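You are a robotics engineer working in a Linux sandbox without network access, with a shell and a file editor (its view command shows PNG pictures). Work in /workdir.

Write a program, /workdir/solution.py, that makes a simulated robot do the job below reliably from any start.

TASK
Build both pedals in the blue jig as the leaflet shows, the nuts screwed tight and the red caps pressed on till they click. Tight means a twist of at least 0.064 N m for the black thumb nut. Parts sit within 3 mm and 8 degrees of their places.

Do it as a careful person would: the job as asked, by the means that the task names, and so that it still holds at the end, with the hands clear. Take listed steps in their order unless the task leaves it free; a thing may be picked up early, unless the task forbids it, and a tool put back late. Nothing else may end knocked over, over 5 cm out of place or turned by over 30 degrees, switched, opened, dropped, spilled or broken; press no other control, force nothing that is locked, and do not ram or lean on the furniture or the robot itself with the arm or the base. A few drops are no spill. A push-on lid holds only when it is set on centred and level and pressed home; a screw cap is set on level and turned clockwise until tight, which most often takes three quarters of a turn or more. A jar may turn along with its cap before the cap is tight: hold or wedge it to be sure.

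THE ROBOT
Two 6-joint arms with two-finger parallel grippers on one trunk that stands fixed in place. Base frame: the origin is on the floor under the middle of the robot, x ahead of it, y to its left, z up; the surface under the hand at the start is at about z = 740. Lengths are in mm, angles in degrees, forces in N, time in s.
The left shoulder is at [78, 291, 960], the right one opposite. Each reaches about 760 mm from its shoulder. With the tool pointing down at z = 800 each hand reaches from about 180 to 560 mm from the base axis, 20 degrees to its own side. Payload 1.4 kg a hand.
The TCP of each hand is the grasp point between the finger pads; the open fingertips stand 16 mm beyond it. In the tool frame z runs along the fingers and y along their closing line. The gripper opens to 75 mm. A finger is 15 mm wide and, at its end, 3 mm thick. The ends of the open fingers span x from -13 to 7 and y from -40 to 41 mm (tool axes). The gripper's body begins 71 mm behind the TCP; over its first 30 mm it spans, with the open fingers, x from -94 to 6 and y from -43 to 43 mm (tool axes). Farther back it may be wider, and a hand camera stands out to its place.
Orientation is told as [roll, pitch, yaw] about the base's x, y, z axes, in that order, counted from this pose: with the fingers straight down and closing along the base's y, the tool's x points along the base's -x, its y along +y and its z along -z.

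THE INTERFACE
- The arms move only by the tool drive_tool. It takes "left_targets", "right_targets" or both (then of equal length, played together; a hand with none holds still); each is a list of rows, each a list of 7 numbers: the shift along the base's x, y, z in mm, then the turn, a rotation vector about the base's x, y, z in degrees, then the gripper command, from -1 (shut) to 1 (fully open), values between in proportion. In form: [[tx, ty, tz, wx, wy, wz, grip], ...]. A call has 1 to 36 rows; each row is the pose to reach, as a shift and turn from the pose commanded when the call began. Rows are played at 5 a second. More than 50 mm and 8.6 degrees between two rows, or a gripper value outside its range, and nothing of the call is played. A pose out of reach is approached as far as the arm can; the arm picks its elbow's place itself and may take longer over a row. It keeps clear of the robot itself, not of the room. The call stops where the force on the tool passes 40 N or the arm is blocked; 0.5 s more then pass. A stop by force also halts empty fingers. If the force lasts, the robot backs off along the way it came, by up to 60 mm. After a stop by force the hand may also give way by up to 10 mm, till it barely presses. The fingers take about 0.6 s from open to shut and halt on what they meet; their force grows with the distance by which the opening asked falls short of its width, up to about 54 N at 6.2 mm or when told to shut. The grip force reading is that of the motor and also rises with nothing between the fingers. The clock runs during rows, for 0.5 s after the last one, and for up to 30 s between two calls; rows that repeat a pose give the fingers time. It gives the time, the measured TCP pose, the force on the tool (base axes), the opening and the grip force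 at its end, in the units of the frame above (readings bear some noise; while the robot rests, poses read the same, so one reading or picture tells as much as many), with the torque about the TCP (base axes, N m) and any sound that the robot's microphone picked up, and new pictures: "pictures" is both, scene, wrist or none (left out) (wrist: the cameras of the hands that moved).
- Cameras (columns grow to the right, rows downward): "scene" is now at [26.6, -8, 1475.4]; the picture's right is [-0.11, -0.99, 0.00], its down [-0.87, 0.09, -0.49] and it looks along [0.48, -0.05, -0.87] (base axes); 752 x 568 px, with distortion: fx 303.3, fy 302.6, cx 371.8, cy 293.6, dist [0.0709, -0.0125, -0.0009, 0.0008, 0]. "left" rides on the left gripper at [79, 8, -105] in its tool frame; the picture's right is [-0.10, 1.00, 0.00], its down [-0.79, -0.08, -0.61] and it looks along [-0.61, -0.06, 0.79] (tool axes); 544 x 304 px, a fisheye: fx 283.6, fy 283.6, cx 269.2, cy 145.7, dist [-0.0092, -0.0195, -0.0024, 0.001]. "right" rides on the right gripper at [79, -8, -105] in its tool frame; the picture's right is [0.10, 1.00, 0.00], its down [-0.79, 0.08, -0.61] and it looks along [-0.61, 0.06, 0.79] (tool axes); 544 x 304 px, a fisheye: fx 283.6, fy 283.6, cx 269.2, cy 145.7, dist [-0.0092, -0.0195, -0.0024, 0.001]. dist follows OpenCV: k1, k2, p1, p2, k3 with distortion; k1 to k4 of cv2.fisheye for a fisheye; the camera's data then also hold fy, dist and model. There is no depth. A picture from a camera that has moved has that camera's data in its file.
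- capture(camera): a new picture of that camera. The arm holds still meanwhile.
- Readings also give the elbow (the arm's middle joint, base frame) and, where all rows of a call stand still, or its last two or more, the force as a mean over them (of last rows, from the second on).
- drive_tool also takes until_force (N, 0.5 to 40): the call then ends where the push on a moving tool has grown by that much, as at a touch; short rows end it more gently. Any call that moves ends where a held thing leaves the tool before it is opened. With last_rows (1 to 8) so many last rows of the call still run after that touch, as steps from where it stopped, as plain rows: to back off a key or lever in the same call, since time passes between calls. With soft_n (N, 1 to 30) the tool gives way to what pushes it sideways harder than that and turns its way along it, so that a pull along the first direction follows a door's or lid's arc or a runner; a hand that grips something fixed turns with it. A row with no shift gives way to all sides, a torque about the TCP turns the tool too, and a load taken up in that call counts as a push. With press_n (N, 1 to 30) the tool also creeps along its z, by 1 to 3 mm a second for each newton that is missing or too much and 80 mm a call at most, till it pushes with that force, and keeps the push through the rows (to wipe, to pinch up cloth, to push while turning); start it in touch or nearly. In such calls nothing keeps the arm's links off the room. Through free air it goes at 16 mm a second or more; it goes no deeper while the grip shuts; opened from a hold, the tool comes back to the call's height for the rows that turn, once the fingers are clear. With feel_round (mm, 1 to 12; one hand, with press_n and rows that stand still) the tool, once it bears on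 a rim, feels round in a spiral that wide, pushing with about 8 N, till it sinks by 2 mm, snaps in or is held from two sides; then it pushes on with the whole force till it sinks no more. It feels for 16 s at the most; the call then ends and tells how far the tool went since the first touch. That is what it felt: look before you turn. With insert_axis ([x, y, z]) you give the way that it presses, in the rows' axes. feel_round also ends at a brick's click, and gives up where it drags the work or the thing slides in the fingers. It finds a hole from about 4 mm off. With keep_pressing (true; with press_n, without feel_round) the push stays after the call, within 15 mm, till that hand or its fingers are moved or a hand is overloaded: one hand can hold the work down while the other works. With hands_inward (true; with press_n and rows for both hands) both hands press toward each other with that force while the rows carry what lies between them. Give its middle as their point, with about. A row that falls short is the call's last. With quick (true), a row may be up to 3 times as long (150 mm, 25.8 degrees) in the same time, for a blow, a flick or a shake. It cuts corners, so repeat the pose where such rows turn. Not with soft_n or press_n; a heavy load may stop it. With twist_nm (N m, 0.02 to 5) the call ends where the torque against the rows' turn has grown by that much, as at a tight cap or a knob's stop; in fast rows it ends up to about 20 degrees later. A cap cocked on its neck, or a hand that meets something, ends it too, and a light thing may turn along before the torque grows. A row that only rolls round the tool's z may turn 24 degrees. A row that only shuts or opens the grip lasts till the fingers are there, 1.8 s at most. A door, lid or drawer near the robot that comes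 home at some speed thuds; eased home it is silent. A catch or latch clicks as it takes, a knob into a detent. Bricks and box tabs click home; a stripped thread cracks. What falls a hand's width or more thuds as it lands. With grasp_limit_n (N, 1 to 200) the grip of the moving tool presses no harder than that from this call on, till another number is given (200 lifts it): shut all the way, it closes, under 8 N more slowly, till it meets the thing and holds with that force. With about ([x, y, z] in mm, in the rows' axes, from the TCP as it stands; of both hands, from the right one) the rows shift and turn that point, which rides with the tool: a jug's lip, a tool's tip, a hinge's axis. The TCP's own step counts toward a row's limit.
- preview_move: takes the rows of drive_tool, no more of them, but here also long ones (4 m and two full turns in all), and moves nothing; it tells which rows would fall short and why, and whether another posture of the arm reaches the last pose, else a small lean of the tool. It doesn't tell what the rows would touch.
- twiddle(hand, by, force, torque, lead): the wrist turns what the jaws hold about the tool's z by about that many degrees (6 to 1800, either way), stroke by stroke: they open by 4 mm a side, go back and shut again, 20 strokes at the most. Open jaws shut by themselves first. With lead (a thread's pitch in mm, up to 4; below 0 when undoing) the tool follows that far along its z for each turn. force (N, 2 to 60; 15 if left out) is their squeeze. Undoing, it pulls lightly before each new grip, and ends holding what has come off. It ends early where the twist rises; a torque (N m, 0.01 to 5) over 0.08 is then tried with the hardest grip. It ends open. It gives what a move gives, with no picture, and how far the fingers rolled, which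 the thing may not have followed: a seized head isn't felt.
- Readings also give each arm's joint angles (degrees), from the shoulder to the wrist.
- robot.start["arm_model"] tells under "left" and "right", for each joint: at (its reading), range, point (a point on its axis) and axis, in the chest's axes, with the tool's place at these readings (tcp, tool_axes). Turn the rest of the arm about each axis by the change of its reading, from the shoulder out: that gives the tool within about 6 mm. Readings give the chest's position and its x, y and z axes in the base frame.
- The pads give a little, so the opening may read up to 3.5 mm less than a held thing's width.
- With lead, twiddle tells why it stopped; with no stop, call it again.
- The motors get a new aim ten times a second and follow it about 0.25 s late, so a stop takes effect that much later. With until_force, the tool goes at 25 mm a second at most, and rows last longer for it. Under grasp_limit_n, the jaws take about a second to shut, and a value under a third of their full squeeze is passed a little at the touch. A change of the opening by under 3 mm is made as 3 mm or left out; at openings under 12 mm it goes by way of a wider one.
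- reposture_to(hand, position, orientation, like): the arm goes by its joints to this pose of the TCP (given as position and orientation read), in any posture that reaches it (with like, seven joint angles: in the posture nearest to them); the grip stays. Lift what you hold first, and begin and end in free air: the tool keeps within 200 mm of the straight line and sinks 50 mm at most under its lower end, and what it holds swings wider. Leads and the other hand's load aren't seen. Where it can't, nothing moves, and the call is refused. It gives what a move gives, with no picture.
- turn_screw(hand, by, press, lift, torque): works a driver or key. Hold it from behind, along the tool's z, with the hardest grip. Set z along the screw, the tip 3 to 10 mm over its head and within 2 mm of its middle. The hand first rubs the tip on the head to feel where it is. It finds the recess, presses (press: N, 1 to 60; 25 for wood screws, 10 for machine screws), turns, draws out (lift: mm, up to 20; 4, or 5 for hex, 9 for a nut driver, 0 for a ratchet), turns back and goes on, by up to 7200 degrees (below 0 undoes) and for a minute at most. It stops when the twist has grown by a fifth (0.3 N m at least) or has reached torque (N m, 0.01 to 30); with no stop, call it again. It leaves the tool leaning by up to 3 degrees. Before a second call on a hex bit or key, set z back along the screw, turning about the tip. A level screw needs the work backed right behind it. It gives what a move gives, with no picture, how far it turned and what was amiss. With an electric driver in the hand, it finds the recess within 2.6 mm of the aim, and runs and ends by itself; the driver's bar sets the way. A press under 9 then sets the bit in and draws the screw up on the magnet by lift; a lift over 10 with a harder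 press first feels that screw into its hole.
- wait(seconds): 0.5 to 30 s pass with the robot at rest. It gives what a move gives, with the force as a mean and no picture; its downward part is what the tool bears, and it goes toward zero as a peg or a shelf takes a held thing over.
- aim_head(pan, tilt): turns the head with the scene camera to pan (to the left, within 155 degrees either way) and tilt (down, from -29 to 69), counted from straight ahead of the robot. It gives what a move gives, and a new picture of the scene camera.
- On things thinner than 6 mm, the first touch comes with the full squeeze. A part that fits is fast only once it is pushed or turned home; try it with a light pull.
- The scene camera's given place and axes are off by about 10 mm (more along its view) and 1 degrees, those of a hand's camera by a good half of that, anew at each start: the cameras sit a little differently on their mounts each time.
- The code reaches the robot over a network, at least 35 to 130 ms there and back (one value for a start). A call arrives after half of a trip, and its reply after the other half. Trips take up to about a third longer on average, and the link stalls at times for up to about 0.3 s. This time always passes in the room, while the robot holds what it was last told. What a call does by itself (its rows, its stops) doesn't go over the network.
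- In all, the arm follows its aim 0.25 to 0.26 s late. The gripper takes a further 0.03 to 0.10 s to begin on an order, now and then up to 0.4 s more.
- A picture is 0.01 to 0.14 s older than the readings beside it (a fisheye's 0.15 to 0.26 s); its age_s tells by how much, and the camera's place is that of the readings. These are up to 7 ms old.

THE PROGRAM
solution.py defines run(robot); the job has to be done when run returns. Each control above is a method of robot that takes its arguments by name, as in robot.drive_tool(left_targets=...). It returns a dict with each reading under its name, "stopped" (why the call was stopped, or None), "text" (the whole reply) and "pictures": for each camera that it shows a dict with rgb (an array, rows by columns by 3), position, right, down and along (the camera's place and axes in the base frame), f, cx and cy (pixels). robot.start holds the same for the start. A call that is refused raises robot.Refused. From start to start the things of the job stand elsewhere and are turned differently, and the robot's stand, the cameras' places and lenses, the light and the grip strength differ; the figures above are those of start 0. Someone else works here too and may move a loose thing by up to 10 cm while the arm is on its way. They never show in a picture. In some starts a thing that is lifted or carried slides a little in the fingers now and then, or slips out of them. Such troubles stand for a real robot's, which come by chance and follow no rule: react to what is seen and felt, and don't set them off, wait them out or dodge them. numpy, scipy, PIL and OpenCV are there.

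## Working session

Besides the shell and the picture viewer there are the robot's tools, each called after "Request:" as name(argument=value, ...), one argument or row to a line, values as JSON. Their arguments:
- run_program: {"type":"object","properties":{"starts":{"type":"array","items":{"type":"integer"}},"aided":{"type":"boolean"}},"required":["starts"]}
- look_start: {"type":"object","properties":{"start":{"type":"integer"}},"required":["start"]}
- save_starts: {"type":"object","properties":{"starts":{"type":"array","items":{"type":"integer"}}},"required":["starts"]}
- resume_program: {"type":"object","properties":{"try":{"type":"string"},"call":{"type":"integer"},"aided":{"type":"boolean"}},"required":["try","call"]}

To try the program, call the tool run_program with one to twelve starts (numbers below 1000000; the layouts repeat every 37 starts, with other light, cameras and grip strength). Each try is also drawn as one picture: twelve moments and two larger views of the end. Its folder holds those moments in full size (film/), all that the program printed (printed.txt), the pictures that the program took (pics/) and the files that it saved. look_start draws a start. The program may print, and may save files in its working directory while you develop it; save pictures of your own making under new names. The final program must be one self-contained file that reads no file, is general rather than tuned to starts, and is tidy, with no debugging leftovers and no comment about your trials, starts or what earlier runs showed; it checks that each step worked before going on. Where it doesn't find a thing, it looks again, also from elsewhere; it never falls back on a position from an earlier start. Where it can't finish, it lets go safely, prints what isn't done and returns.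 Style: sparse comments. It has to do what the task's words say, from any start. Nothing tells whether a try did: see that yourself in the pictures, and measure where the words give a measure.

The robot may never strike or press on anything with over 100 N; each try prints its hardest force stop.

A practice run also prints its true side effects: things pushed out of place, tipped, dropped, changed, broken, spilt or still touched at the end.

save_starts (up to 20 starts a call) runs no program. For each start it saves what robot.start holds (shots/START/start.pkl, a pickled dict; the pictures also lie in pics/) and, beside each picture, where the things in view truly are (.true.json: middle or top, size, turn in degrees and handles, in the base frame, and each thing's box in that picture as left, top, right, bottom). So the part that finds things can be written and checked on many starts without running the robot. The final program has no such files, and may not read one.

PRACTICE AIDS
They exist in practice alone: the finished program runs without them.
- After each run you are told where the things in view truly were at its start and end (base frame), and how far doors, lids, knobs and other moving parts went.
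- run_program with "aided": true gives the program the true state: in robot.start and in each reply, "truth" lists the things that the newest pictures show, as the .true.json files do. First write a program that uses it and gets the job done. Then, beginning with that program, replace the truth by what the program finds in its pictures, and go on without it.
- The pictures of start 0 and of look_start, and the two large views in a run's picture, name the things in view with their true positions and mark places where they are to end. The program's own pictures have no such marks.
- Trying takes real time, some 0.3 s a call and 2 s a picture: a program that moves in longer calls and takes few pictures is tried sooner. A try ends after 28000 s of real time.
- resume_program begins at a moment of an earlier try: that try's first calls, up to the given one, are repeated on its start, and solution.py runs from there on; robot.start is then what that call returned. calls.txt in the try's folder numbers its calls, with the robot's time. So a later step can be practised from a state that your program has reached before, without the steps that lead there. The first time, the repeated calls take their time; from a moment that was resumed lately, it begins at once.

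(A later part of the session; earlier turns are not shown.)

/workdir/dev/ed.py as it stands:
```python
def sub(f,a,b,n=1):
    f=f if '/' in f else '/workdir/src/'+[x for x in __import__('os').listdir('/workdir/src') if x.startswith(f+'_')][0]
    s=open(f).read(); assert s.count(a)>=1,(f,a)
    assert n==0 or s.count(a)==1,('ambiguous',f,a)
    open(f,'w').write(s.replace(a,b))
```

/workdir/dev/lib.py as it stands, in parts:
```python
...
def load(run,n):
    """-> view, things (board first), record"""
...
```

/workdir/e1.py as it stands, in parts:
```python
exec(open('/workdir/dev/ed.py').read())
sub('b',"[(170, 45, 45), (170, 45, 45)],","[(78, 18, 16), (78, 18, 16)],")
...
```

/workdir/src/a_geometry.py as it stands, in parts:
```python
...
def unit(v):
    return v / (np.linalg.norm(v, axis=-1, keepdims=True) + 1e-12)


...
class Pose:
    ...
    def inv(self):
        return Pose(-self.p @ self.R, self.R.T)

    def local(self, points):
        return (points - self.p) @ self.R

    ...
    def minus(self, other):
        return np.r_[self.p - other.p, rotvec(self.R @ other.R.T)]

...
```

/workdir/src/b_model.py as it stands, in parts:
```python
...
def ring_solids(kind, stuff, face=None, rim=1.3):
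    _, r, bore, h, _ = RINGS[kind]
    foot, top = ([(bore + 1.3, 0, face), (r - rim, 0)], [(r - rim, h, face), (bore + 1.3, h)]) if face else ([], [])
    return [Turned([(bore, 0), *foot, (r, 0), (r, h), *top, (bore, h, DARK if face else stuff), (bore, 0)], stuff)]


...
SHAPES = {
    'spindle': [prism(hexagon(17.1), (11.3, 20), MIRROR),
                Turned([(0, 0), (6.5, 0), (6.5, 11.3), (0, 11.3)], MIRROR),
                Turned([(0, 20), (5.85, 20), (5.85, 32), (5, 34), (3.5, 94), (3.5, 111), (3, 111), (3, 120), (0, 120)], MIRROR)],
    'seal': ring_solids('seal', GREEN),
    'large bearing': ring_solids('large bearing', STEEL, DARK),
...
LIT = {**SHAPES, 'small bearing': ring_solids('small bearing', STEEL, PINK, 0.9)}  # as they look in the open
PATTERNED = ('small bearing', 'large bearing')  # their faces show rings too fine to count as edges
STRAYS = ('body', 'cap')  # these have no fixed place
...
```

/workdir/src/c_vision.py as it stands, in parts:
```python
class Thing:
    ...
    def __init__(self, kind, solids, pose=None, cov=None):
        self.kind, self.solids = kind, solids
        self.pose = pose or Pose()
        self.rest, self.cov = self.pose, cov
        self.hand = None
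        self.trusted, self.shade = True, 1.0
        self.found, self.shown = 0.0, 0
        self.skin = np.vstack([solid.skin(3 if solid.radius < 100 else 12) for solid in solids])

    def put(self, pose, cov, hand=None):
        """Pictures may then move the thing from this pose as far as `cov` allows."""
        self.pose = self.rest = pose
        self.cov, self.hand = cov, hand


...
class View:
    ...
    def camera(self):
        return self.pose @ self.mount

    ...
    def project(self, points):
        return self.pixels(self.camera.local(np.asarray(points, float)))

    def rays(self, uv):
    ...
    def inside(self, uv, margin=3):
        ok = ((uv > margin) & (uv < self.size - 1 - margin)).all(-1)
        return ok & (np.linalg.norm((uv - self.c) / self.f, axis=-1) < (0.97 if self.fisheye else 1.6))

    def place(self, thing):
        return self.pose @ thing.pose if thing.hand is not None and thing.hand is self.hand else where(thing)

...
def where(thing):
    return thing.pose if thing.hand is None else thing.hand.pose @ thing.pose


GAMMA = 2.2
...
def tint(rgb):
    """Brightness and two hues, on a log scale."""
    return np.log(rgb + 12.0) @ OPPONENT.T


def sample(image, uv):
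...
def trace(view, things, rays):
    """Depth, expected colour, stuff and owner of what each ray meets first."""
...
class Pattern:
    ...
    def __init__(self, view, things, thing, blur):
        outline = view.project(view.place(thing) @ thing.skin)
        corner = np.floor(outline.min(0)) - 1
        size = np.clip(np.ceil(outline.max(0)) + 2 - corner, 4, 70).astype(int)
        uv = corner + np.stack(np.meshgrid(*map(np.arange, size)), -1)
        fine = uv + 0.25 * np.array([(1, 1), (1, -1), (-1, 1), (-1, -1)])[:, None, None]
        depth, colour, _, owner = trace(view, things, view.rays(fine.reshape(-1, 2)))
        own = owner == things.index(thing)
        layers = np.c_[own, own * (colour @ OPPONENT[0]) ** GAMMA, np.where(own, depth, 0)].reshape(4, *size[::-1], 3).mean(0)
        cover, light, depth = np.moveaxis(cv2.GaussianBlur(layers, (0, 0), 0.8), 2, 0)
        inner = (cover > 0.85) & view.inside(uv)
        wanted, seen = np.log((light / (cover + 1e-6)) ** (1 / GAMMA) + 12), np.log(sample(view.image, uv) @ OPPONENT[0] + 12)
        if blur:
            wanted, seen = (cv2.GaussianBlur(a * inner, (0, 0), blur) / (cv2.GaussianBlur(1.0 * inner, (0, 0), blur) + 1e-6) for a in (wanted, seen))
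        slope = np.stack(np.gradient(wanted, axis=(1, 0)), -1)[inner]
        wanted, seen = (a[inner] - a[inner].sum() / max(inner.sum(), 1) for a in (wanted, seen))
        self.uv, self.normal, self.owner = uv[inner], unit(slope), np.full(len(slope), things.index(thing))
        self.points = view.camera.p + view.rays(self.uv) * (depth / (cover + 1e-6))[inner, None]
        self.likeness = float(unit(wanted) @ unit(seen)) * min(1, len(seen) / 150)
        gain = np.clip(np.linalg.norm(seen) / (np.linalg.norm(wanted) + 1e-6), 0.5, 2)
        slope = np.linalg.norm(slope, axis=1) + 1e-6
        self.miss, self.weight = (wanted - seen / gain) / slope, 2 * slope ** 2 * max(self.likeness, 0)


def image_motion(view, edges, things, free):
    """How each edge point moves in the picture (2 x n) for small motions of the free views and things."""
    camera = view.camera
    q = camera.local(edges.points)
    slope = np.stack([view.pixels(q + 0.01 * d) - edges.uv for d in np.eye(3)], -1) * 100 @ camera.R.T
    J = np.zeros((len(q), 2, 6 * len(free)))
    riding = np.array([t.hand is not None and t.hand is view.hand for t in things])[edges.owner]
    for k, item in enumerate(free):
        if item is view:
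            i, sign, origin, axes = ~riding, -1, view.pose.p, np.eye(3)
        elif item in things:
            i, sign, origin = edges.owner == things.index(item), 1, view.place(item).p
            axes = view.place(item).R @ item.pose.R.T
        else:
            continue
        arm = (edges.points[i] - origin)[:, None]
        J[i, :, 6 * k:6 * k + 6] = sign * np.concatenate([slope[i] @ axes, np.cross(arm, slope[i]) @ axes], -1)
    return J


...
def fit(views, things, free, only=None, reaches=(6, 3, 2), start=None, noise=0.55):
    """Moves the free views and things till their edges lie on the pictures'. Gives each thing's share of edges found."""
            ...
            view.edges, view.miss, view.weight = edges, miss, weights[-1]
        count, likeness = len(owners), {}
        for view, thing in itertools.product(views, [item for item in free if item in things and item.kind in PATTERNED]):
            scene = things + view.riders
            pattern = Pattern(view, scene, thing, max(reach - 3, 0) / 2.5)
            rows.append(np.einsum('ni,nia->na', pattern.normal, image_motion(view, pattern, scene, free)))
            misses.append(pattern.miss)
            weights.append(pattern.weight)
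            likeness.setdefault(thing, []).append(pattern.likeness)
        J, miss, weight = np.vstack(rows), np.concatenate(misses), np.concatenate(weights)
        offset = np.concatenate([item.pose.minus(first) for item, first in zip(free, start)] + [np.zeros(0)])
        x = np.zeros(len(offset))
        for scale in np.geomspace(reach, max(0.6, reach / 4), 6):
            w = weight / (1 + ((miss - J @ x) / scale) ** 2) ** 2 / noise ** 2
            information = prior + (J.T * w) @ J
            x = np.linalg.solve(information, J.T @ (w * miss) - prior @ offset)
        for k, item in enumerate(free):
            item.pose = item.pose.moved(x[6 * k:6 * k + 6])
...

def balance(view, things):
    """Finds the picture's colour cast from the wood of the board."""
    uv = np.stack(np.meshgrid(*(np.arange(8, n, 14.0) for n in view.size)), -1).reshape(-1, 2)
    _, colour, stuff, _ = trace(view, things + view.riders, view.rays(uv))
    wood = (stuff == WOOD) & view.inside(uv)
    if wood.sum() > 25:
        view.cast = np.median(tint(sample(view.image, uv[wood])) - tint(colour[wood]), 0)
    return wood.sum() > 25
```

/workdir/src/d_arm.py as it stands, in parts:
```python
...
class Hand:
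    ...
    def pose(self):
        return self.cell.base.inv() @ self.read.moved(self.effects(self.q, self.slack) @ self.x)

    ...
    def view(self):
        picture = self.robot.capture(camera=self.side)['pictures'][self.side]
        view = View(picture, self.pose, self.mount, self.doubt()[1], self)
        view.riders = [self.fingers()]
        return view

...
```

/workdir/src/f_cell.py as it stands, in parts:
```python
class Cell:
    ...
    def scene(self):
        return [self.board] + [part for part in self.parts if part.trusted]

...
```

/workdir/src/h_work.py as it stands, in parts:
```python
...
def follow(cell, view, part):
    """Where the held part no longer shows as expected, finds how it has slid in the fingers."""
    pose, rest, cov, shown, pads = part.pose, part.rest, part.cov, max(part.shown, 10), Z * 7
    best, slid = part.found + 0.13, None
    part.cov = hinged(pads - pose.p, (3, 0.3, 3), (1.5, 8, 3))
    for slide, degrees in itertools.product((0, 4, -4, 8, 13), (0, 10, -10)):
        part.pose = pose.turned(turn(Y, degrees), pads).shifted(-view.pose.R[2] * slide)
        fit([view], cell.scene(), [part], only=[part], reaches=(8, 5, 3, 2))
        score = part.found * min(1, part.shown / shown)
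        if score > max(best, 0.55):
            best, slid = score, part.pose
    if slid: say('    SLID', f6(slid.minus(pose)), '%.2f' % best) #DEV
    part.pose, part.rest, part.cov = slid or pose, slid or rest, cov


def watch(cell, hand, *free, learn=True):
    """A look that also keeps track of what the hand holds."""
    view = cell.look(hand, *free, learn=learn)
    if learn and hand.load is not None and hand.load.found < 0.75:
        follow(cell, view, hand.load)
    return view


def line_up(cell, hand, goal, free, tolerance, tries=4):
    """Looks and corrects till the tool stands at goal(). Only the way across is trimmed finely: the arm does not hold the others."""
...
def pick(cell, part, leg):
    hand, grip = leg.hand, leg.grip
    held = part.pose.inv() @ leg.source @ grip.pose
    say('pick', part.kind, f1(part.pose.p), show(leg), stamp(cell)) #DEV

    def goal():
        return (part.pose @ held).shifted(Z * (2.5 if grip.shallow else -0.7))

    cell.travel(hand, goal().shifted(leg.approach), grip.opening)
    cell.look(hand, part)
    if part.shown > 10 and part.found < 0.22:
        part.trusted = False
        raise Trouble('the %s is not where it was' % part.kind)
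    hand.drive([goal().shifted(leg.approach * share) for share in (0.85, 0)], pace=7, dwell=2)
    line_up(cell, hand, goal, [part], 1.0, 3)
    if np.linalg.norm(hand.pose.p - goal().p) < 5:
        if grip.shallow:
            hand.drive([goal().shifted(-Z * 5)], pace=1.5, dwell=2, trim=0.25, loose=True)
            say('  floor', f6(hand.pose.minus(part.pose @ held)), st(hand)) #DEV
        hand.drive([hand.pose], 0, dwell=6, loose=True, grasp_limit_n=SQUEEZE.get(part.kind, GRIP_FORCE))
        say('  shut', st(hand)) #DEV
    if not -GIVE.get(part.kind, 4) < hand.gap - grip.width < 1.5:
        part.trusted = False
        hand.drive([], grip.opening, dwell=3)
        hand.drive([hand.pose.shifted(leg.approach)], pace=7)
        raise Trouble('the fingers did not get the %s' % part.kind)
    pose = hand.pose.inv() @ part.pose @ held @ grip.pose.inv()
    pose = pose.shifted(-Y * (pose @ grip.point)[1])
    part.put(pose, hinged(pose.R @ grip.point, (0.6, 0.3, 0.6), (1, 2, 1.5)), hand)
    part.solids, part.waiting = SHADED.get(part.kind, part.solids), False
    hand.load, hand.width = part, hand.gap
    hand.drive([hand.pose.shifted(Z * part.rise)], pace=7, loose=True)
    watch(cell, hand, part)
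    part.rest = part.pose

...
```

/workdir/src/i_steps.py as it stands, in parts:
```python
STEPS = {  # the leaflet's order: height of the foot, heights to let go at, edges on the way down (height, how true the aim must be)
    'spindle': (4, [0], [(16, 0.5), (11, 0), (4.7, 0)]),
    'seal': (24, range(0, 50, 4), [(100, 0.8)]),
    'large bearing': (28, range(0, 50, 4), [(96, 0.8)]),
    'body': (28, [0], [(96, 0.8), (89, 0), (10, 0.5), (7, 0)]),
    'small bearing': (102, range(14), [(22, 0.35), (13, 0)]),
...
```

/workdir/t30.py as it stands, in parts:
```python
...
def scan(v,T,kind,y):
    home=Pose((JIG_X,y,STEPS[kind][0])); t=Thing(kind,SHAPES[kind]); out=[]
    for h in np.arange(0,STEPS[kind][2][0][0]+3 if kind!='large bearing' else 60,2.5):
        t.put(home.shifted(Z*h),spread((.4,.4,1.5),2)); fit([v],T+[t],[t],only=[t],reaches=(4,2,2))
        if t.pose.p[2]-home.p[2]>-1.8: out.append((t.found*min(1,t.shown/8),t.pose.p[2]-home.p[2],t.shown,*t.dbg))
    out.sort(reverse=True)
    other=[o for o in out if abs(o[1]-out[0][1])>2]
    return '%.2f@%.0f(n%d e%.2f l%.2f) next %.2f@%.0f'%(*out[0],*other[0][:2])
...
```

```bash
cd /workdir; export OMP_NUM_THREADS=1; python3 - <<'E'
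exec(open('/workdir/dev/ed.py').read())
s=open('src/c_vision.py').read()
a=s.index('        layers = np.c_[own, own'); b=s.index('def image_motion')
s=s[:a]+'''        layers = np.c_[own, np.where(own, depth, 0), own[:, None] * colour ** GAMMA].reshape(4, *size[::-1], 5).mean(0)
        layers = cv2.GaussianBlur(layers, (0, 0), 0.8)
        inner, layers = (layers[..., 0] > 0.85) & view.inside(uv), layers / (layers[..., :1] + 1e-6)
        pair = np.concatenate([tint(layers[..., 2:] ** (1 / GAMMA))[..., :2], tint(sample(view.image, uv))[..., :2]], -1)
        if blur:
            cover = cv2.GaussianBlur(1.0 * inner, (0, 0), blur) + 1e-6
            pair = cv2.GaussianBlur(pair * inner[..., None], (0, 0), blur) / cover[..., None]
        slope = np.stack(np.gradient(pair[..., 0], axis=(1, 0)), -1)[inner]
        wanted, seen = np.split(pair[inner] - pair[inner].sum(0) / max(inner.sum(), 1), 2, axis=1)
        self.uv, self.normal, self.owner = uv[inner], unit(slope), np.full(len(slope), things.index(thing))
        self.points = view.camera.p + view.rays(self.uv) * layers[inner, 1:2]
        alike = (unit(wanted.T) * unit(seen.T)).sum(1) * min(1, len(seen) / 150)
        self.likeness = float(alike.mean() if thing.kind == 'small bearing' else alike[0])
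        self.both = alike #DEV
        gain = np.clip(np.linalg.norm(seen[:, 0]) / (np.linalg.norm(wanted[:, 0]) + 1e-6), 0.5, 2)
        slope = np.linalg.norm(slope, axis=1) + 1e-6
        self.miss, self.weight = (wanted - seen / gain)[:, 0] / slope, 2 * slope ** 2 * max(alike[0], 0)


'''+s[b:]
s=s.replace("likeness.setdefault(thing, []).append(pattern.likeness)","likeness.setdefault(thing, []).append(pattern.likeness)\n            thing.both = pattern.both #DEV")
open('src/c_vision.py','w').write(s)
s=open('t30.py').read()
s=s.replace("    for h in np.arange(0,STEPS[kind][2][0][0]+3 if kind!='large bearing' else 60,2.5):","    for h,t.solids in itertools.product(np.arange(0,STEPS[kind][2][0][0]+3 if kind!='large bearing' else 60,2.5),(SHAPES[kind],LIT[kind])):")
s=s.replace("t.shown,*t.dbg))","t.shown,t.dbg[0],*t.both,'L'*(t.solids is LIT[kind])))").replace("l%.2f)","l%.2f h%.2f %s)")
open('t30.py','w').write(s)
E
(python3 t30.py 021_start47 021_start52 021_start60 025_start39 025_start40 > o1.txt &  python3 t30.py 025_start44 025_start45 025_start62 025_start70 025_start93 > o2.txt; wait); cat o1.txt o2.txt | sort | sed -E 's/_start/s/; s/was \S+ \S+ //'
```

```text
   absent 021s47 74 0.36@6(n22 e0.36 l0.73 h-0.45 L) next 0.21@24
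   absent 021s47 80 0.22@10(n38 e0.05 l0.64 h0.20 L) next 0.16@7
   absent 021s52 109 0.32@4(n17 e0.24 l0.71 h0.02 L) next 0.29@10
   absent 021s52 85 0.40@4(n33 e0.34 l0.35 h0.36 L) next 0.27@8
   absent 021s60 68 0.30@5(n38 e0.13 l0.65 h0.25 L) next 0.26@8
   absent 021s60 75 0.15@6(n39 e0.15 l0.60 h-0.29 L) next 0.14@25
   absent 025s39 117 0.36@3(n29 e0.06 l0.69 h0.44 L) next 0.21@12
   absent 025s39 123 0.44@-0(n13 e0.44 l0.03 h-0.02 L) next 0.33@13
   absent 025s40 77 0.42@15(n81 e0.36 l0.39 h0.29 L) next 0.37@1
   absent 025s40 88 0.31@5(n36 e0.02 l0.50 h0.60 L) next 0.29@1
   absent 025s44 58 0.21@5(n33 e0.21 l0.68 h-0.33 L) next 0.12@12
   absent 025s44 94 0.11@6(n24 e0.11 l0.57 h-0.26 L) next 0.11@8
   absent 025s45 105 0.52@5(n41 e0.29 l0.74 h0.41 L) next 0.19@23
   absent 025s45 90 0.29@5(n27 e0.29 l0.38 h-0.17 L) next 0.29@2
   absent 025s62 120 0.38@8(n53 e0.38 l0.51 h-0.27 ) next 0.35@-0
   absent 025s62 84 1.00@0(n9 e1.00 l0.00 h0.00 L) next 0.37@6
   absent 025s70 58 0.43@1(n27 e0.17 l0.56 h0.56 L) next 0.36@9
   absent 025s70 84 0.41@1(n16 e0.34 l0.32 h0.41 L) next 0.20@5
   absent 025s93 59 0.23@16(n56 e0.23 l0.17 h-0.12 L) next 0.22@19
   absent 025s93 67 0.37@4(n21 e0.08 l0.54 h0.60 L) next 0.22@10
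021s47 86 -0.1 0.93 now 1.00@-0(n25 e1.00 l0.91 h0.89 ) next 0.29@4
021s47 91 5.0 0.57 now 0.81@5(n40 e0.60 l0.69 h0.89 ) next 0.24@3
021s47 93 -0.2 0.94 now 0.93@0(n27 e0.80 l0.83 h0.92 ) next 0.21@5
021s52 116 5.2 0.40 now 0.75@5(n38 e0.43 l0.77 h0.85 ) next 0.22@2
021s52 119 -0.2 0.68 now 0.91@-0(n22 e0.78 l0.80 h0.87 ) next 0.40@3
021s52 128 0.0 0.35 now 0.46@5(n35 e0.18 l0.52 h0.65 ) next 0.26@8
021s52 129 0.0 0.35 now 0.76@5(n10 e0.76 l-0.48 h0.83 L) next 0.33@12
021s52 130 11.3 0.36 now 0.76@6(n9 e0.67 l0.43 h0.60 L) next 0.48@11
021s52 133 -0.2 0.57 now 0.88@-0(n18 e0.79 l0.66 h0.70 L) next 0.27@4
021s60 81 5.5 0.56 now 0.79@5(n46 e0.53 l0.71 h0.89 ) next 0.25@2
021s60 83 -0.4 0.88 now 0.95@-0(n24 e0.88 l0.72 h0.91 ) next 0.25@2
021s60 89 5.0 0.70 now 0.91@5(n37 e0.73 l0.92 h0.93 ) next 0.24@1
021s60 91 -0.4 0.98 now 0.99@-1(n23 e0.98 l0.93 h0.92 ) next 0.24@2
025s39 131 6.2 0.61 now 0.76@5(n13 e0.76 l0.15 h-0.17 L) next 0.47@21
025s39 133 -0.2 0.55 now 0.84@0(n22 e0.66 l0.75 h0.80 L) next 0.28@6
025s39 141 -0.2 0.76 now 0.91@-0(n21 e0.79 l0.78 h0.87 ) next 0.21@14
025s40 105 0.0 0.35 now 0.37@20(n43 e0.37 l0.39 h-0.22 L) next 0.36@13
025s40 106 0.0 0.35 now 0.39@6(n6 e0.50 l0.57 h-0.01 L) next 0.34@17
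025s40 107 0.0 0.35 now 0.38@4(n8 e0.38 l-0.05 h0.22 L) next 0.25@19
025s40 108 0.0 0.35 now 0.34@13(n15 e0.34 l0.16 h-0.02 L) next 0.28@5
025s40 94 -0.1 0.61 now 0.84@-1(n44 e0.64 l0.81 h0.83 ) next 0.18@7
025s44 102 4.1 0.51 now 0.78@4(n50 e0.56 l0.64 h0.87 ) next 0.16@2
025s44 105 -0.3 0.83 now 0.95@-0(n25 e0.86 l0.83 h0.91 ) next 0.16@15
025s44 112 -0.2 0.89 now 0.96@0(n28 e0.90 l0.90 h0.87 ) next 0.17@9
025s45 112 -0.1 0.91 now 0.96@-1(n24 e0.90 l0.88 h0.89 ) next 0.24@2
025s45 118 0.0 0.35 now 0.62@5(n34 e0.29 l0.68 h0.76 ) next 0.13@2
025s45 119 0.0 0.35 now 0.38@7(n3 e1.00 l-0.07 h0.33 L) next 0.26@9
025s45 120 0.0 0.35 now 0.57@10(n11 e0.57 l0.06 h-0.58 L) next 0.40@6
025s45 121 0.0 0.35 now 0.36@14(n9 e0.36 l0.12 h-0.30 L) next 0.26@5
025s62 128 -0.0 0.35 now 0.48@5(n32 e0.24 l0.51 h0.63 ) next 0.27@11
025s62 129 -0.0 0.35 now 0.56@15(n9 e0.56 l0.18 h-0.61 L) next 0.55@5
025s62 130 13.7 0.44 now 0.56@5(n7 e0.51 l0.48 h0.56 L) next 0.42@14
025s62 133 -0.1 0.67 now 0.85@-0(n24 e0.72 l0.68 h0.75 ) next 0.25@4
025s62 140 -0.3 0.62 now 0.85@-0(n22 e0.63 l0.83 h0.85 ) next 0.21@14
025s70 100 -0.2 0.81 now 0.94@-1(n21 e0.83 l0.86 h0.90 ) next 0.34@2
025s70 90 -0.1 0.60 now 0.82@-0(n27 e0.59 l0.80 h0.82 ) next 0.27@13
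025s70 98 4.9 0.47 now 0.71@5(n36 e0.45 l0.65 h0.78 ) next 0.22@10
025s93 77 9.3 0.39 now 0.39@9(n51 e0.39 l0.08 h-0.53 L) next 0.35@7
025s93 80 9.2 0.35 now 0.30@5(n18 e0.30 l0.56 h-0.36 L) next 0.15@12
025s93 81 9.2 0.35 now 0.62@6(n7 e0.71 l0.38 h-0.25 L) next 0.17@17
025s93 82 9.2 0.35 now 0.25@5(n8 e0.25 l0.36 h-0.34 L) next 0.12@7
025s93 83 9.2 0.35 now 0.53@17(n20 e0.21 l0.60 h0.72 L) next 0.40@6
```

```bash
cd /workdir; export OMP_NUM_THREADS=1; python3 - <<'E'
exec(open('/workdir/dev/ed.py').read())
sub('c',"self.likeness = float(alike.mean() if thing.kind == 'small bearing' else alike[0])","self.likeness = float(alike @ PATTERNED[thing.kind])")
sub('b',"PATTERNED = ('small bearing', 'large bearing')  # their faces show rings too fine to count as edges","PATTERNED = {'small bearing': (0.25, 0.75), 'large bearing': (1, 0)}  # rings too fine for edges: how much shade and hue tell")
s=open('t30.py').read()
s=s.replace("(SHAPES[kind],LIT[kind])","(SHAPES[kind],)")
open('t30.py','w').write(s)
E
(python3 t30.py 021_start47 021_start52 021_start60 025_start39 025_start40 > o1.txt &  python3 t30.py 025_start44 025_start45 025_start62 025_start70 025_start93 > o2.txt; wait); cat o1.txt o2.txt | sort | sed -E 's/_start/s/; s/was \S+ \S+ //' | grep -v -E 'now (0.[789]|1)|absent \S+ \S+ 0.[012]'
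```

```text
   absent 021s52 85 0.41@4(n33 e0.34 l0.35 h0.36 ) next 0.27@8
   absent 025s39 123 0.33@13(n82 e0.33 l0.29 h0.09 ) next 0.25@1
   absent 025s40 77 0.40@15(n81 e0.36 l0.39 h0.29 ) next 0.33@21
   absent 025s62 120 0.38@8(n53 e0.38 l0.51 h-0.27 ) next 0.35@-0
   absent 025s62 84 1.00@0(n9 e1.00 l0.00 h0.00 ) next 0.37@6
021s52 128 0.0 0.35 now 0.48@5(n35 e0.18 l0.52 h0.65 ) next 0.18@8
021s52 129 0.0 0.35 now 0.65@6(n23 e0.42 l0.54 h0.68 ) next 0.17@12
021s52 130 11.3 0.36 now 0.43@11(n19 e0.43 l0.22 h0.02 ) next 0.20@5
025s39 131 6.2 0.61 now 0.55@5(n7 e0.62 l-0.01 h-0.12 ) next 0.47@21
025s40 105 0.0 0.35 now 0.39@13(n46 e0.23 l0.35 h0.50 ) next 0.28@20
025s40 106 0.0 0.35 now 0.22@6(n21 e0.22 l-0.21 h-0.08 ) next 0.17@17
025s40 107 0.0 0.35 now 0.19@19(n22 e0.19 l-0.38 h0.16 ) next 0.18@7
025s40 108 0.0 0.35 now 0.23@12(n20 e0.23 l0.10 h-0.13 ) next 0.17@6
025s45 118 0.0 0.35 now 0.64@5(n34 e0.29 l0.68 h0.76 ) next 0.17@13
025s45 119 0.0 0.35 now 0.41@5(n17 e0.22 l0.14 h0.61 ) next 0.14@17
025s45 120 0.0 0.35 now 0.46@6(n14 e0.36 l0.10 h0.51 ) next 0.34@10
025s45 121 0.0 0.35 now 0.35@5(n12 e0.26 l0.04 h0.49 ) next 0.25@15
025s62 128 -0.0 0.35 now 0.51@5(n32 e0.29 l0.45 h0.59 ) next 0.17@11
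025s62 129 -0.0 0.35 now 0.60@5(n20 e0.38 l0.33 h0.69 ) next 0.25@3
025s62 130 13.7 0.44 now 0.45@14(n20 e0.39 l0.21 h0.41 ) next 0.37@11
025s93 77 9.3 0.39 now 0.39@9(n51 e0.39 l0.08 h-0.53 ) next 0.35@7
025s93 80 9.2 0.35 now 0.13@5(n39 e0.13 l-0.25 h-0.37 ) next 0.10@2
025s93 81 9.2 0.35 now 0.21@6(n19 e0.21 l-0.25 h-0.29 ) next 0.17@17
025s93 82 9.2 0.35 now 0.24@6(n14 e0.24 l-0.08 h-0.40 ) next 0.11@12
025s93 83 9.2 0.35 now 0.23@16(n22 e0.19 l-0.08 h0.42 ) next 0.17@5
```

```bash
cd /workdir; export OMP_NUM_THREADS=1; python3 - <<'E'
exec(open('dev/lib.py').read())
H=pickle.load(open('off/held.pkl','rb'))
for kind in ('small bearing','large bearing'):
  rows=[]
  for run,n,k,tilt,shown,found in H:
    if k!=kind: continue
    v,T,r=load(run,n); balance(v,T)
    t=[t for t in T if t.hand is not None][0]
    p0=t.pose
    fit([v],T,[t],only=[t],reaches=(6,3,2))
    d=t.pose.minus(p0); rows.append((tilt,found,t.found,*t.both,*d[:3],*np.degrees(d[3:])))
  a=np.array(rows)
  for lo,hi in((-90,10),(10,20),(20,33),(33,45),(45,90)):
    b=a[(a[:,0]>=lo)&(a[:,0]<hi)]
    if len(b): print(kind,lo,hi,len(b),'med',np.median(b[:,1:],0),'p10',np.percentile(b[:,1:5],10,axis=0))
E
cat t19.py | head -30; cat t22.py | head -30
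```

```text
small bearing -90 10 6 med [ 0.46  0.75  0.56  0.85  0.01  0.05  0.19 -0.16  0.85 -0.02] p10 [0.44 0.69 0.51 0.69]
small bearing 10 20 28 med [ 0.7   0.89  0.74  0.87 -0.03 -0.01  0.13  0.05 -0.43 -0.24] p10 [0.26 0.73 0.67 0.73]
small bearing 20 33 35 med [ 0.37  0.68  0.64  0.65  0.06  0.03  0.2  -0.08  0.33  0.08] p10 [0.22 0.3  0.39 0.27]
small bearing 33 45 15 med [ 0.36  0.55  0.61  0.57  0.    0.03  0.09 -0.1   0.15  0.16] p10 [0.25 0.39 0.39 0.28]
small bearing 45 90 7 med [ 0.49  0.5  -0.04 -0.07  0.05 -0.02  0.03  0.08 -0.1  -0.33] p10 [ 0.43  0.43 -0.23 -0.18]
large bearing -90 10 29 med [ 0.21  0.25  0.23 -0.15 -0.15 -0.    0.02 -0.01 -0.12 -0.  ] p10 [ 0.11  0.1  -0.15 -0.62]
large bearing 10 20 21 med [ 0.72  0.77  0.47  0.57 -0.11  0.01  0.13  0.03 -0.17 -0.13] p10 [0.58 0.59 0.33 0.51]
large bearing 20 33 44 med [ 0.72  0.85  0.6   0.41 -0.11  0.01  0.26 -0.12  0.06 -0.16] p10 [0.64 0.72 0.49 0.14]
large bearing 33 45 11 med [ 0.59  0.76  0.51  0.28  0.01  0.05  0.13 -0.06  0.51  0.1 ] p10 [0.52 0.61 0.41 0.18]
large bearing 45 90 1 med [ 0.7   0.71 -0.2  -0.39 -0.11  0.    0.14 -0.02 -0.07  0.06] p10 [ 0.7   0.71 -0.2  -0.39]
# offline test of candidates() on all inspect calls recorded in logs
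exec(open('/workdir/dev/lib.py').read())
import re
def cases(run):
    out=[]; looks=[]
    for l in open(rundir(run)+'/log.txt'):
        m=re.match(r'  #(\d+) ',l)
        if m: looks.append(int(m.group(1)))
        m=re.match(r'  inspect ([a-z ]+) \[(.*?)\] -> \[(.*?)\] \[(.*?)\] merit (\S+)',l)
        if m: out.append((run,m.group(1),*(np.array(m.group(k).split(),float) for k in (2,3,4)),float(m.group(5)),looks[-2:]))
    return out
def test(run,kind,place,ns,top=3):
    views=[]
    for n in ns:
        v,T,r=load(run,n); balance(v,T); views.append(v)
    C=candidates(T,kind,views,np.array(place,float))
    return C
if __name__=='__main__':
    S=[('024_start0','large bearing',(99.8,33.5,10),(52,53),(99,35,3)),('024_start4','large bearing',(34.7,36,10),(45,46),(34,36,3)),('024_start13','large bearing',(48,44,10),(59,60),(48,45,3)),
    ('024_start19','large bearing',(106,40,10),(56,57),(104,41,3)),
    ('024_start0','small bearing',(100.5,118,10),(106,107),(100,119,3)),('024_start13','small bearing',(57,-165,10),(128,129),(62,-161,3)),('024_start0','small bearing',(191,-126,10),(89,91),(183,-139,9)),
    ('024_start0','small bearing',(141.6,-103,30),(89,90),None),('024_start4','small bearing',(144,-84,30),(81,82),None),('024_start19','small bearing',(147,-93,30),(76,77),None),
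    ('024_start0','bush',(103,-58,10),(194,195),(111,-41,4))]
    for run,kind,place,ns,truth in S:
        t0=time.time(); C=test(run,kind,place,ns); print(run,kind,truth,'%.1fs'%(time.time()-t0))
        for m,t in C[:4]: print('    %.2f'%m,f1(t.pose@t.skin.mean(0)),f1(t.pose.axis),'(%.2f %.2f %.2f)'%t.parts,t.shown)
import re,glob,sys,numpy as np
rows={}
for d in sorted(glob.glob('/workdir/runs/02[1-9]_*')+glob.glob('/workdir/runs/03*')):
    if len(sys.argv)>1 and not any(a in d for a in sys.argv[1:]): continue
    if not glob.glob(d+'/log.txt'): continue
    kind=None;last=''
    for l in open(d+'/log.txt'):
        m=re.match(r'pick ([a-z ]+) \[.*?\] (\w)\(.*?\)\((\S+),(\S+?)\)',l)
        if m: kind,tilt=m.group(1),int(m.group(4))
        m=re.match(r'    miss (\S+) (\S+) (\S+)',l)
        if m: last=[float(x) for x in m.groups()]
        m=re.match(r'  edge (\d+) at (\S+) \[(\S+) (\S+)\] gap \S+ F\[(\S+) (\S+) (\S+)\] lag\[(\S+) (\S+) (\S+)\]',l)
        if m:
            e,h,a,c,fx,fy,fz,lx,ly,lz=map(float,m.groups())
            rows.setdefault((kind,int(e)),[]).append((e-h,a,c,fz,np.hypot(lx,ly),lz,tilt,last,d[-11:].replace('_start','s')))
for k,v in sorted(rows.items()):
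    v.sort(); d=np.array([x[0] for x in v])
    print(k,len(v),'depth pct',np.percentile(d,[10,25,50,90]).round(1))
    for x in v:
        if x[0]<3.6 and not(k[0]=='cap' and k[1]==7 and x[0]>2): print('     d%.1f off %.1f %.1f Fz %.1f lag %.1f %.1f tilt %d miss %s %s'%x)
print()
for k in [('seal',100),('large bearing',96),('body',96),('cap',23),('small bearing',22),('bush',16),('reflector',52),('spindle',16)]:
    for lo,hi in((-60,19),(20,60)):
        v=np.array([(x[0],x[1],x[2],x[7][0],x[7][1],x[7][2]) for x in rows[k] if lo<=x[6]<=hi and x[0]>3])
        if len(v): print(k,lo,len(v),'depth/away/across/miss',v.mean(0).round(1),v.std(0).round(1), 'corr away~miss %.2f'%np.corrcoef(v[:,1],v[:,3])[0,1])
```

```bash
cd /workdir; export OMP_NUM_THREADS=1; python3 - <<'E'
exec(open('/workdir/dev/ed.py').read())
sub('b',"PATTERNED = {'small bearing': (0.25, 0.75), 'large bearing': (1, 0)}  # rings too fine for edges: how much shade and hue tell","PATTERNED = ('small bearing',)  # its face shows rings too fine to count as edges")
sub('b',"(bore, h, DARK if face else stuff)","(bore, h, face and DARK or stuff)") if 0 else None
sub('c',"self.likeness = float(alike @ PATTERNED[thing.kind])","self.likeness = float(alike @ (0.25, 0.75))")
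sub('c','''def balance(view, things):''','''class Imprint:
    """The colours that a view shows on a thing's surface."""

    def __init__(self, view, things, thing):
        outline = np.clip(view.project(view.place(thing) @ thing.skin), 0, view.size)
        uv = np.stack(np.meshgrid(*np.linspace(outline.min(0), outline.max(0), 40).T), -1).reshape(-1, 2)
        rays = view.rays(uv)
        depth, _, _, owner = trace(view, things + view.riders, rays)
        own = (owner == things.index(thing)) & view.inside(uv)
        self.points = view.place(thing).local(view.camera.p + rays[own] * depth[own, None])
        self.colours = tint(sample(view.image, uv[own]))

    def change(self, view, thing):
        """How much they differ in a later view, if the thing is where it is thought to be."""
        uv = view.project(view.place(thing) @ self.points)
        miss = (tint(sample(view.image, uv)) - self.colours)[view.inside(uv)]
        return float(np.minimum(np.linalg.norm(miss - np.median(miss, 0), axis=1), 1).mean()) if len(miss) else 1.0


def balance(view, things):''')
sub('c',"self.found, self.shown = 0.0, 0\n","self.found, self.shown, self.imprint = 0.0, 0, None\n")
sub('h','''    best, slid = part.found + 0.13, None
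''','''    best, slid, change = max(part.found + 0.13, 0.55), None, part.imprint.change(view, part)
''')
sub('h','''        score = part.found * min(1, part.shown / shown)
        if score > max(best, 0.55):
''','''        score = part.found * min(1, part.shown / shown) - 2.5 * max(0, part.imprint.change(view, part) - change)
        if score > best:
''')
sub('h','''        follow(cell, view, hand.load)
    return view
''','''        follow(cell, view, hand.load)
    for thing in free[:1] * learn:
        thing.imprint = Imprint(view, cell.scene(), thing)
    return view
''')
sub('h','''    held = part.pose.inv() @ leg.source @ grip.pose
''','''    part.put(leg.source, part.cov)
''')
sub('h',"(part.pose @ held).shifted","(part.pose @ grip.pose).shifted")
sub('h',"hand.pose.minus(part.pose @ held)","hand.pose.minus(part.pose @ grip.pose)")
sub('h',"pose = hand.pose.inv() @ part.pose @ held @ grip.pose.inv()","pose = hand.pose.inv() @ part.pose")
E
python3 t22.py | cut -c1-130 | head -90
```

```text
('body', 7) 28 depth pct [4.3 4.8 5.7 6.3]
     d-0.5 off 4.3 -1.2 Fz 6.4 lag 4.2 4.6 tilt 25 miss [-0.6, -0.4, 1.1] /024s0
     d-0.2 off 5.7 -0.1 Fz 3.0 lag 4.1 4.4 tilt 25 miss [-0.9, 0.3, -2.5] /024s0
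('body', 10) 26 depth pct [3.1 3.7 4.  5.2]
     d2.6 off 0.3 -0.3 Fz 1.8 lag 0.3 3.4 tilt 40 miss [0.7, -0.5, 1.3] 025s70
     d2.7 off 0.8 1.5 Fz 3.7 lag 1.1 2.7 tilt 30 miss [-1.6, 0.4, 0.8] 025s93
     d2.8 off 0.2 -0.0 Fz 3.9 lag 0.5 2.8 tilt 15 miss [0.8, -0.1, 1.4] 021s60
     d3.4 off -1.1 -0.2 Fz 3.3 lag 1.2 2.6 tilt 20 miss [-1.6, -0.2, -1.5] 025s44
     d3.5 off 1.3 -0.3 Fz 6.1 lag 0.9 2.5 tilt 25 miss [-0.6, -0.4, 1.1] /024s0
     d3.6 off -0.5 -0.2 Fz 5.5 lag 1.2 2.4 tilt 25 miss [-1.4, 0.1, -0.5] 025s45
('body', 89) 26 depth pct [5.6 6.1 6.7 8. ]
('body', 96) 26 depth pct [6.  6.2 6.7 7.9]
('bush', 16) 14 depth pct [4.9 5.3 5.9 7. ]
('cap', 7) 18 depth pct [-5.9  3.3  3.8  5.1]
     d-8.5 off 12.5 -0.8 Fz 5.7 lag 12.8 13.1 tilt 40 miss [4.4, -0.3, 4.1] 025s39
     d-7.7 off 6.3 -0.0 Fz 5.3 lag 6.2 13.1 tilt 40 miss [2.1, -0.4, 4.6] 025s39
     d-5.2 off 6.7 0.3 Fz 4.6 lag 5.9 10.6 tilt 40 miss [0.9, 0.4, 2.3] 025s39
('cap', 23) 15 depth pct [3.8 4.5 5.  6.3]
('large bearing', 96) 31 depth pct [4.1 5.1 6.2 7.3]
     d-9.8 off 1.8 3.7 Fz 7.2 lag 4.0 12.9 tilt -55 miss [0.6, 1.9, 4.1] 024s13
     d-8.6 off 2.2 4.4 Fz 6.3 lag 3.6 11.6 tilt -55 miss [0.2, 1.5, 3.0] 024s13
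('nut', 8) 14 depth pct [1.8 1.9 2.3 3. ]
     d1.8 off -0.1 -0.2 Fz -0.9 lag 0.7 2.7 tilt 15 miss [-0.0, 0.3, -1.2] 021s47
     d1.8 off 0.4 0.3 Fz 2.3 lag 1.0 2.9 tilt 30 miss [0.2, -0.2, -0.7] 021s52
     d1.8 off 0.9 0.5 Fz 3.8 lag 1.6 3.4 tilt 35 miss [0.1, 0.1, 0.6] 025s62
     d1.8 off 1.3 0.7 Fz 5.1 lag 1.1 3.9 tilt 30 miss [0.7, -0.4, 0.4] 025s70
     d2.1 off 0.4 -0.2 Fz 7.1 lag 0.6 2.9 tilt 10 miss [-0.0, 0.4, -0.4] 021s60
     d2.1 off 1.6 1.2 Fz 4.1 lag 1.6 2.9 tilt 30 miss [-0.4, 1.7, -0.9] 025s39
     d2.2 off 1.3 0.1 Fz 3.4 lag 1.4 3.1 tilt 30 miss [-0.5, 0.1, 0.5] 021s52
     d2.4 off -0.4 -0.3 Fz 7.4 lag 0.5 3.0 tilt 15 miss [-0.5, 0.3, 0.1] 021s60
     d2.5 off 1.1 0.7 Fz 2.6 lag 1.0 2.9 tilt 35 miss [-0.1, -0.4, -0.2] 025s70
     d2.8 off 0.6 0.0 Fz 4.1 lag 0.7 2.5 tilt 30 miss [-0.6, 0.0, -2.1] 025s62
     d2.9 off 0.6 -0.3 Fz 6.8 lag 0.9 2.6 tilt 15 miss [1.0, -0.0, 0.8] 025s44
     d2.9 off 0.6 0.1 Fz 2.3 lag 0.7 2.6 tilt 10 miss [-0.0, 0.4, -0.1] 021s47
     d3.0 off 0.1 -0.0 Fz 2.3 lag 0.7 2.5 tilt 40 miss [0.5, -0.2, -1.5] 025s39
     d3.3 off 0.1 0.4 Fz 6.2 lag 0.1 2.3 tilt 0 miss [-1.1, 0.3, -0.5] 025s44
('reflector', 52) 24 depth pct [4.6 5.  5.4 6.3]
('seal', 100) 32 depth pct [4.9 5.1 5.6 6.6]
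('small bearing', 13) 1 depth pct [6.5 6.5 6.5 6.5]
('small bearing', 22) 20 depth pct [3.8 4.4 5.2 6.6]
     d1.6 off 6.6 0.7 Fz 5.6 lag 6.5 4.1 tilt 30 miss [0.4, 0.1, -2.0] 025s40
     d1.7 off 3.3 -0.2 Fz 2.1 lag 3.1 3.9 tilt 30 miss [0.3, -0.4, 0.0] 021s52
('spindle', 5) 38 depth pct [4.5 4.8 5.  5.4]
('spindle', 11) 40 depth pct [4.4 4.7 5.4 6.1]
     d-4.7 off 10.9 1.2 Fz 10.7 lag 9.4 11.3 tilt 25 miss [1.1, 0.6, 0.2] 021s52
     d-0.2 off 1.0 -1.8 Fz 9.1 lag 1.1 4.5 tilt 10 miss [-0.9, 0.5, -1.0] 021s47
     d3.6 off 0.2 -0.3 Fz 0.7 lag 0.3 2.2 tilt 25 miss [-0.3, -0.2, -2.1] 021s52
('spindle', 16) 38 depth pct [4.5 4.9 5.4 6.3]

('seal', 100) -60 11 depth/away/across/miss [ 5.9 -0.2 -0.1 -0.1  0.1 -0.1] [0.8 0.5 0.8 0.8 0.4 0.8] corr away~miss 0.45
('seal', 100) 20 21 depth/away/across/miss [ 5.6  0.  -0.1  0.1 -0.1 -0. ] [0.7 0.5 0.6 0.7 0.4 1.3] corr away~miss 0.09
('large bearing', 96) -60 10 depth/away/across/miss [6.3 0.  0.  0.2 0.2 0.1] [2.  0.4 0.3 0.4 0.4 1. ] corr away~miss 0.29
('large bearing', 96) 20 19 depth/away/across/miss [ 6.2 -0.3  0.2 -0.3  0.  -0.4] [1.2 0.5 0.7 0.6 0.5 1. ] corr away~miss 0.33
('body', 96) -60 3 depth/away/across/miss [ 6.4 -0.9 -0.5 -0.2  0.1 -1.1] [0.2 0.5 0.5 0.3 0.4 1. ] corr away~miss -0.89
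('body', 96) 20 23 depth/away/across/miss [ 6.9 -1.4 -0.2 -0.7 -0.1 -1.2] [1.  0.8 0.5 0.7 0.5 1. ] corr away~miss 0.35
('cap', 23) -60 5 depth/away/across/miss [ 5.2 -0.1 -0.2 -0.2 -0.  -0.1] [0.7 0.5 0.3 0.5 0.3 1.3] corr away~miss 0.37
('cap', 23) 20 10 depth/away/across/miss [ 5.1 -0.6  0.4 -0.1  0.5 -0.2] [1.1 0.7 0.6 0.7 0.5 1.4] corr away~miss 0.10
('small bearing', 22) -60 7 depth/away/across/miss [ 5.5  0.1  0.  -0.2  0.  -0.7] [0.7 0.4 0.2 0.4 0.3 1. ] corr away~miss 0.23
('small bearing', 22) 20 11 depth/away/across/miss [ 5.7  0.5 -0.3  0.6 -0.2 -0.1] [1.3 0.6 0.5 0.7 0.3 1.3] corr away~miss 0.22
('bush', 16) -60 6 depth/away/across/miss [ 6.2 -0.3 -0.1  0.3 -0.1 -0.6] [0.8 0.4 0.3 0.4 0.4 0.6] corr away~miss -0.60
('bush', 16) 20 8 depth/away/across/miss [ 5.7 -0.1  0.1  0.3  0.1 -0.1] [0.9 0.6 0.4 0.7 0.4 1.5] corr away~miss 0.41
('reflector', 52) -60 12 depth/away/across/miss [ 5.7 -0.   0.1  0.3  0.  -0.2] [0.6 0.3 0.7 0.7 0.3 0.7] corr away~miss 0.37
('reflector', 52) 20 12 depth/away/across/miss [ 5.2  0.6  0.2 -0.  -0.   0.3] [0.6 0.5 0.4 0.7 0.2 1.3] corr away~miss 0.13
('spindle', 16) -60 19 depth/away/across/miss [ 5.3 -0.   0.  -0.3  0.  -0.1] [0.7 0.5 0.3 0.7 0.3 1.2] corr away~miss 0.65
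('spindle', 16) 20 19 depth/away/across/miss [ 5.5 -0.2  0.  -0.5  0.2 -0.4] [0.7 0.6 0.3 0.6 0.4 1. ] corr away~miss 0.39
```

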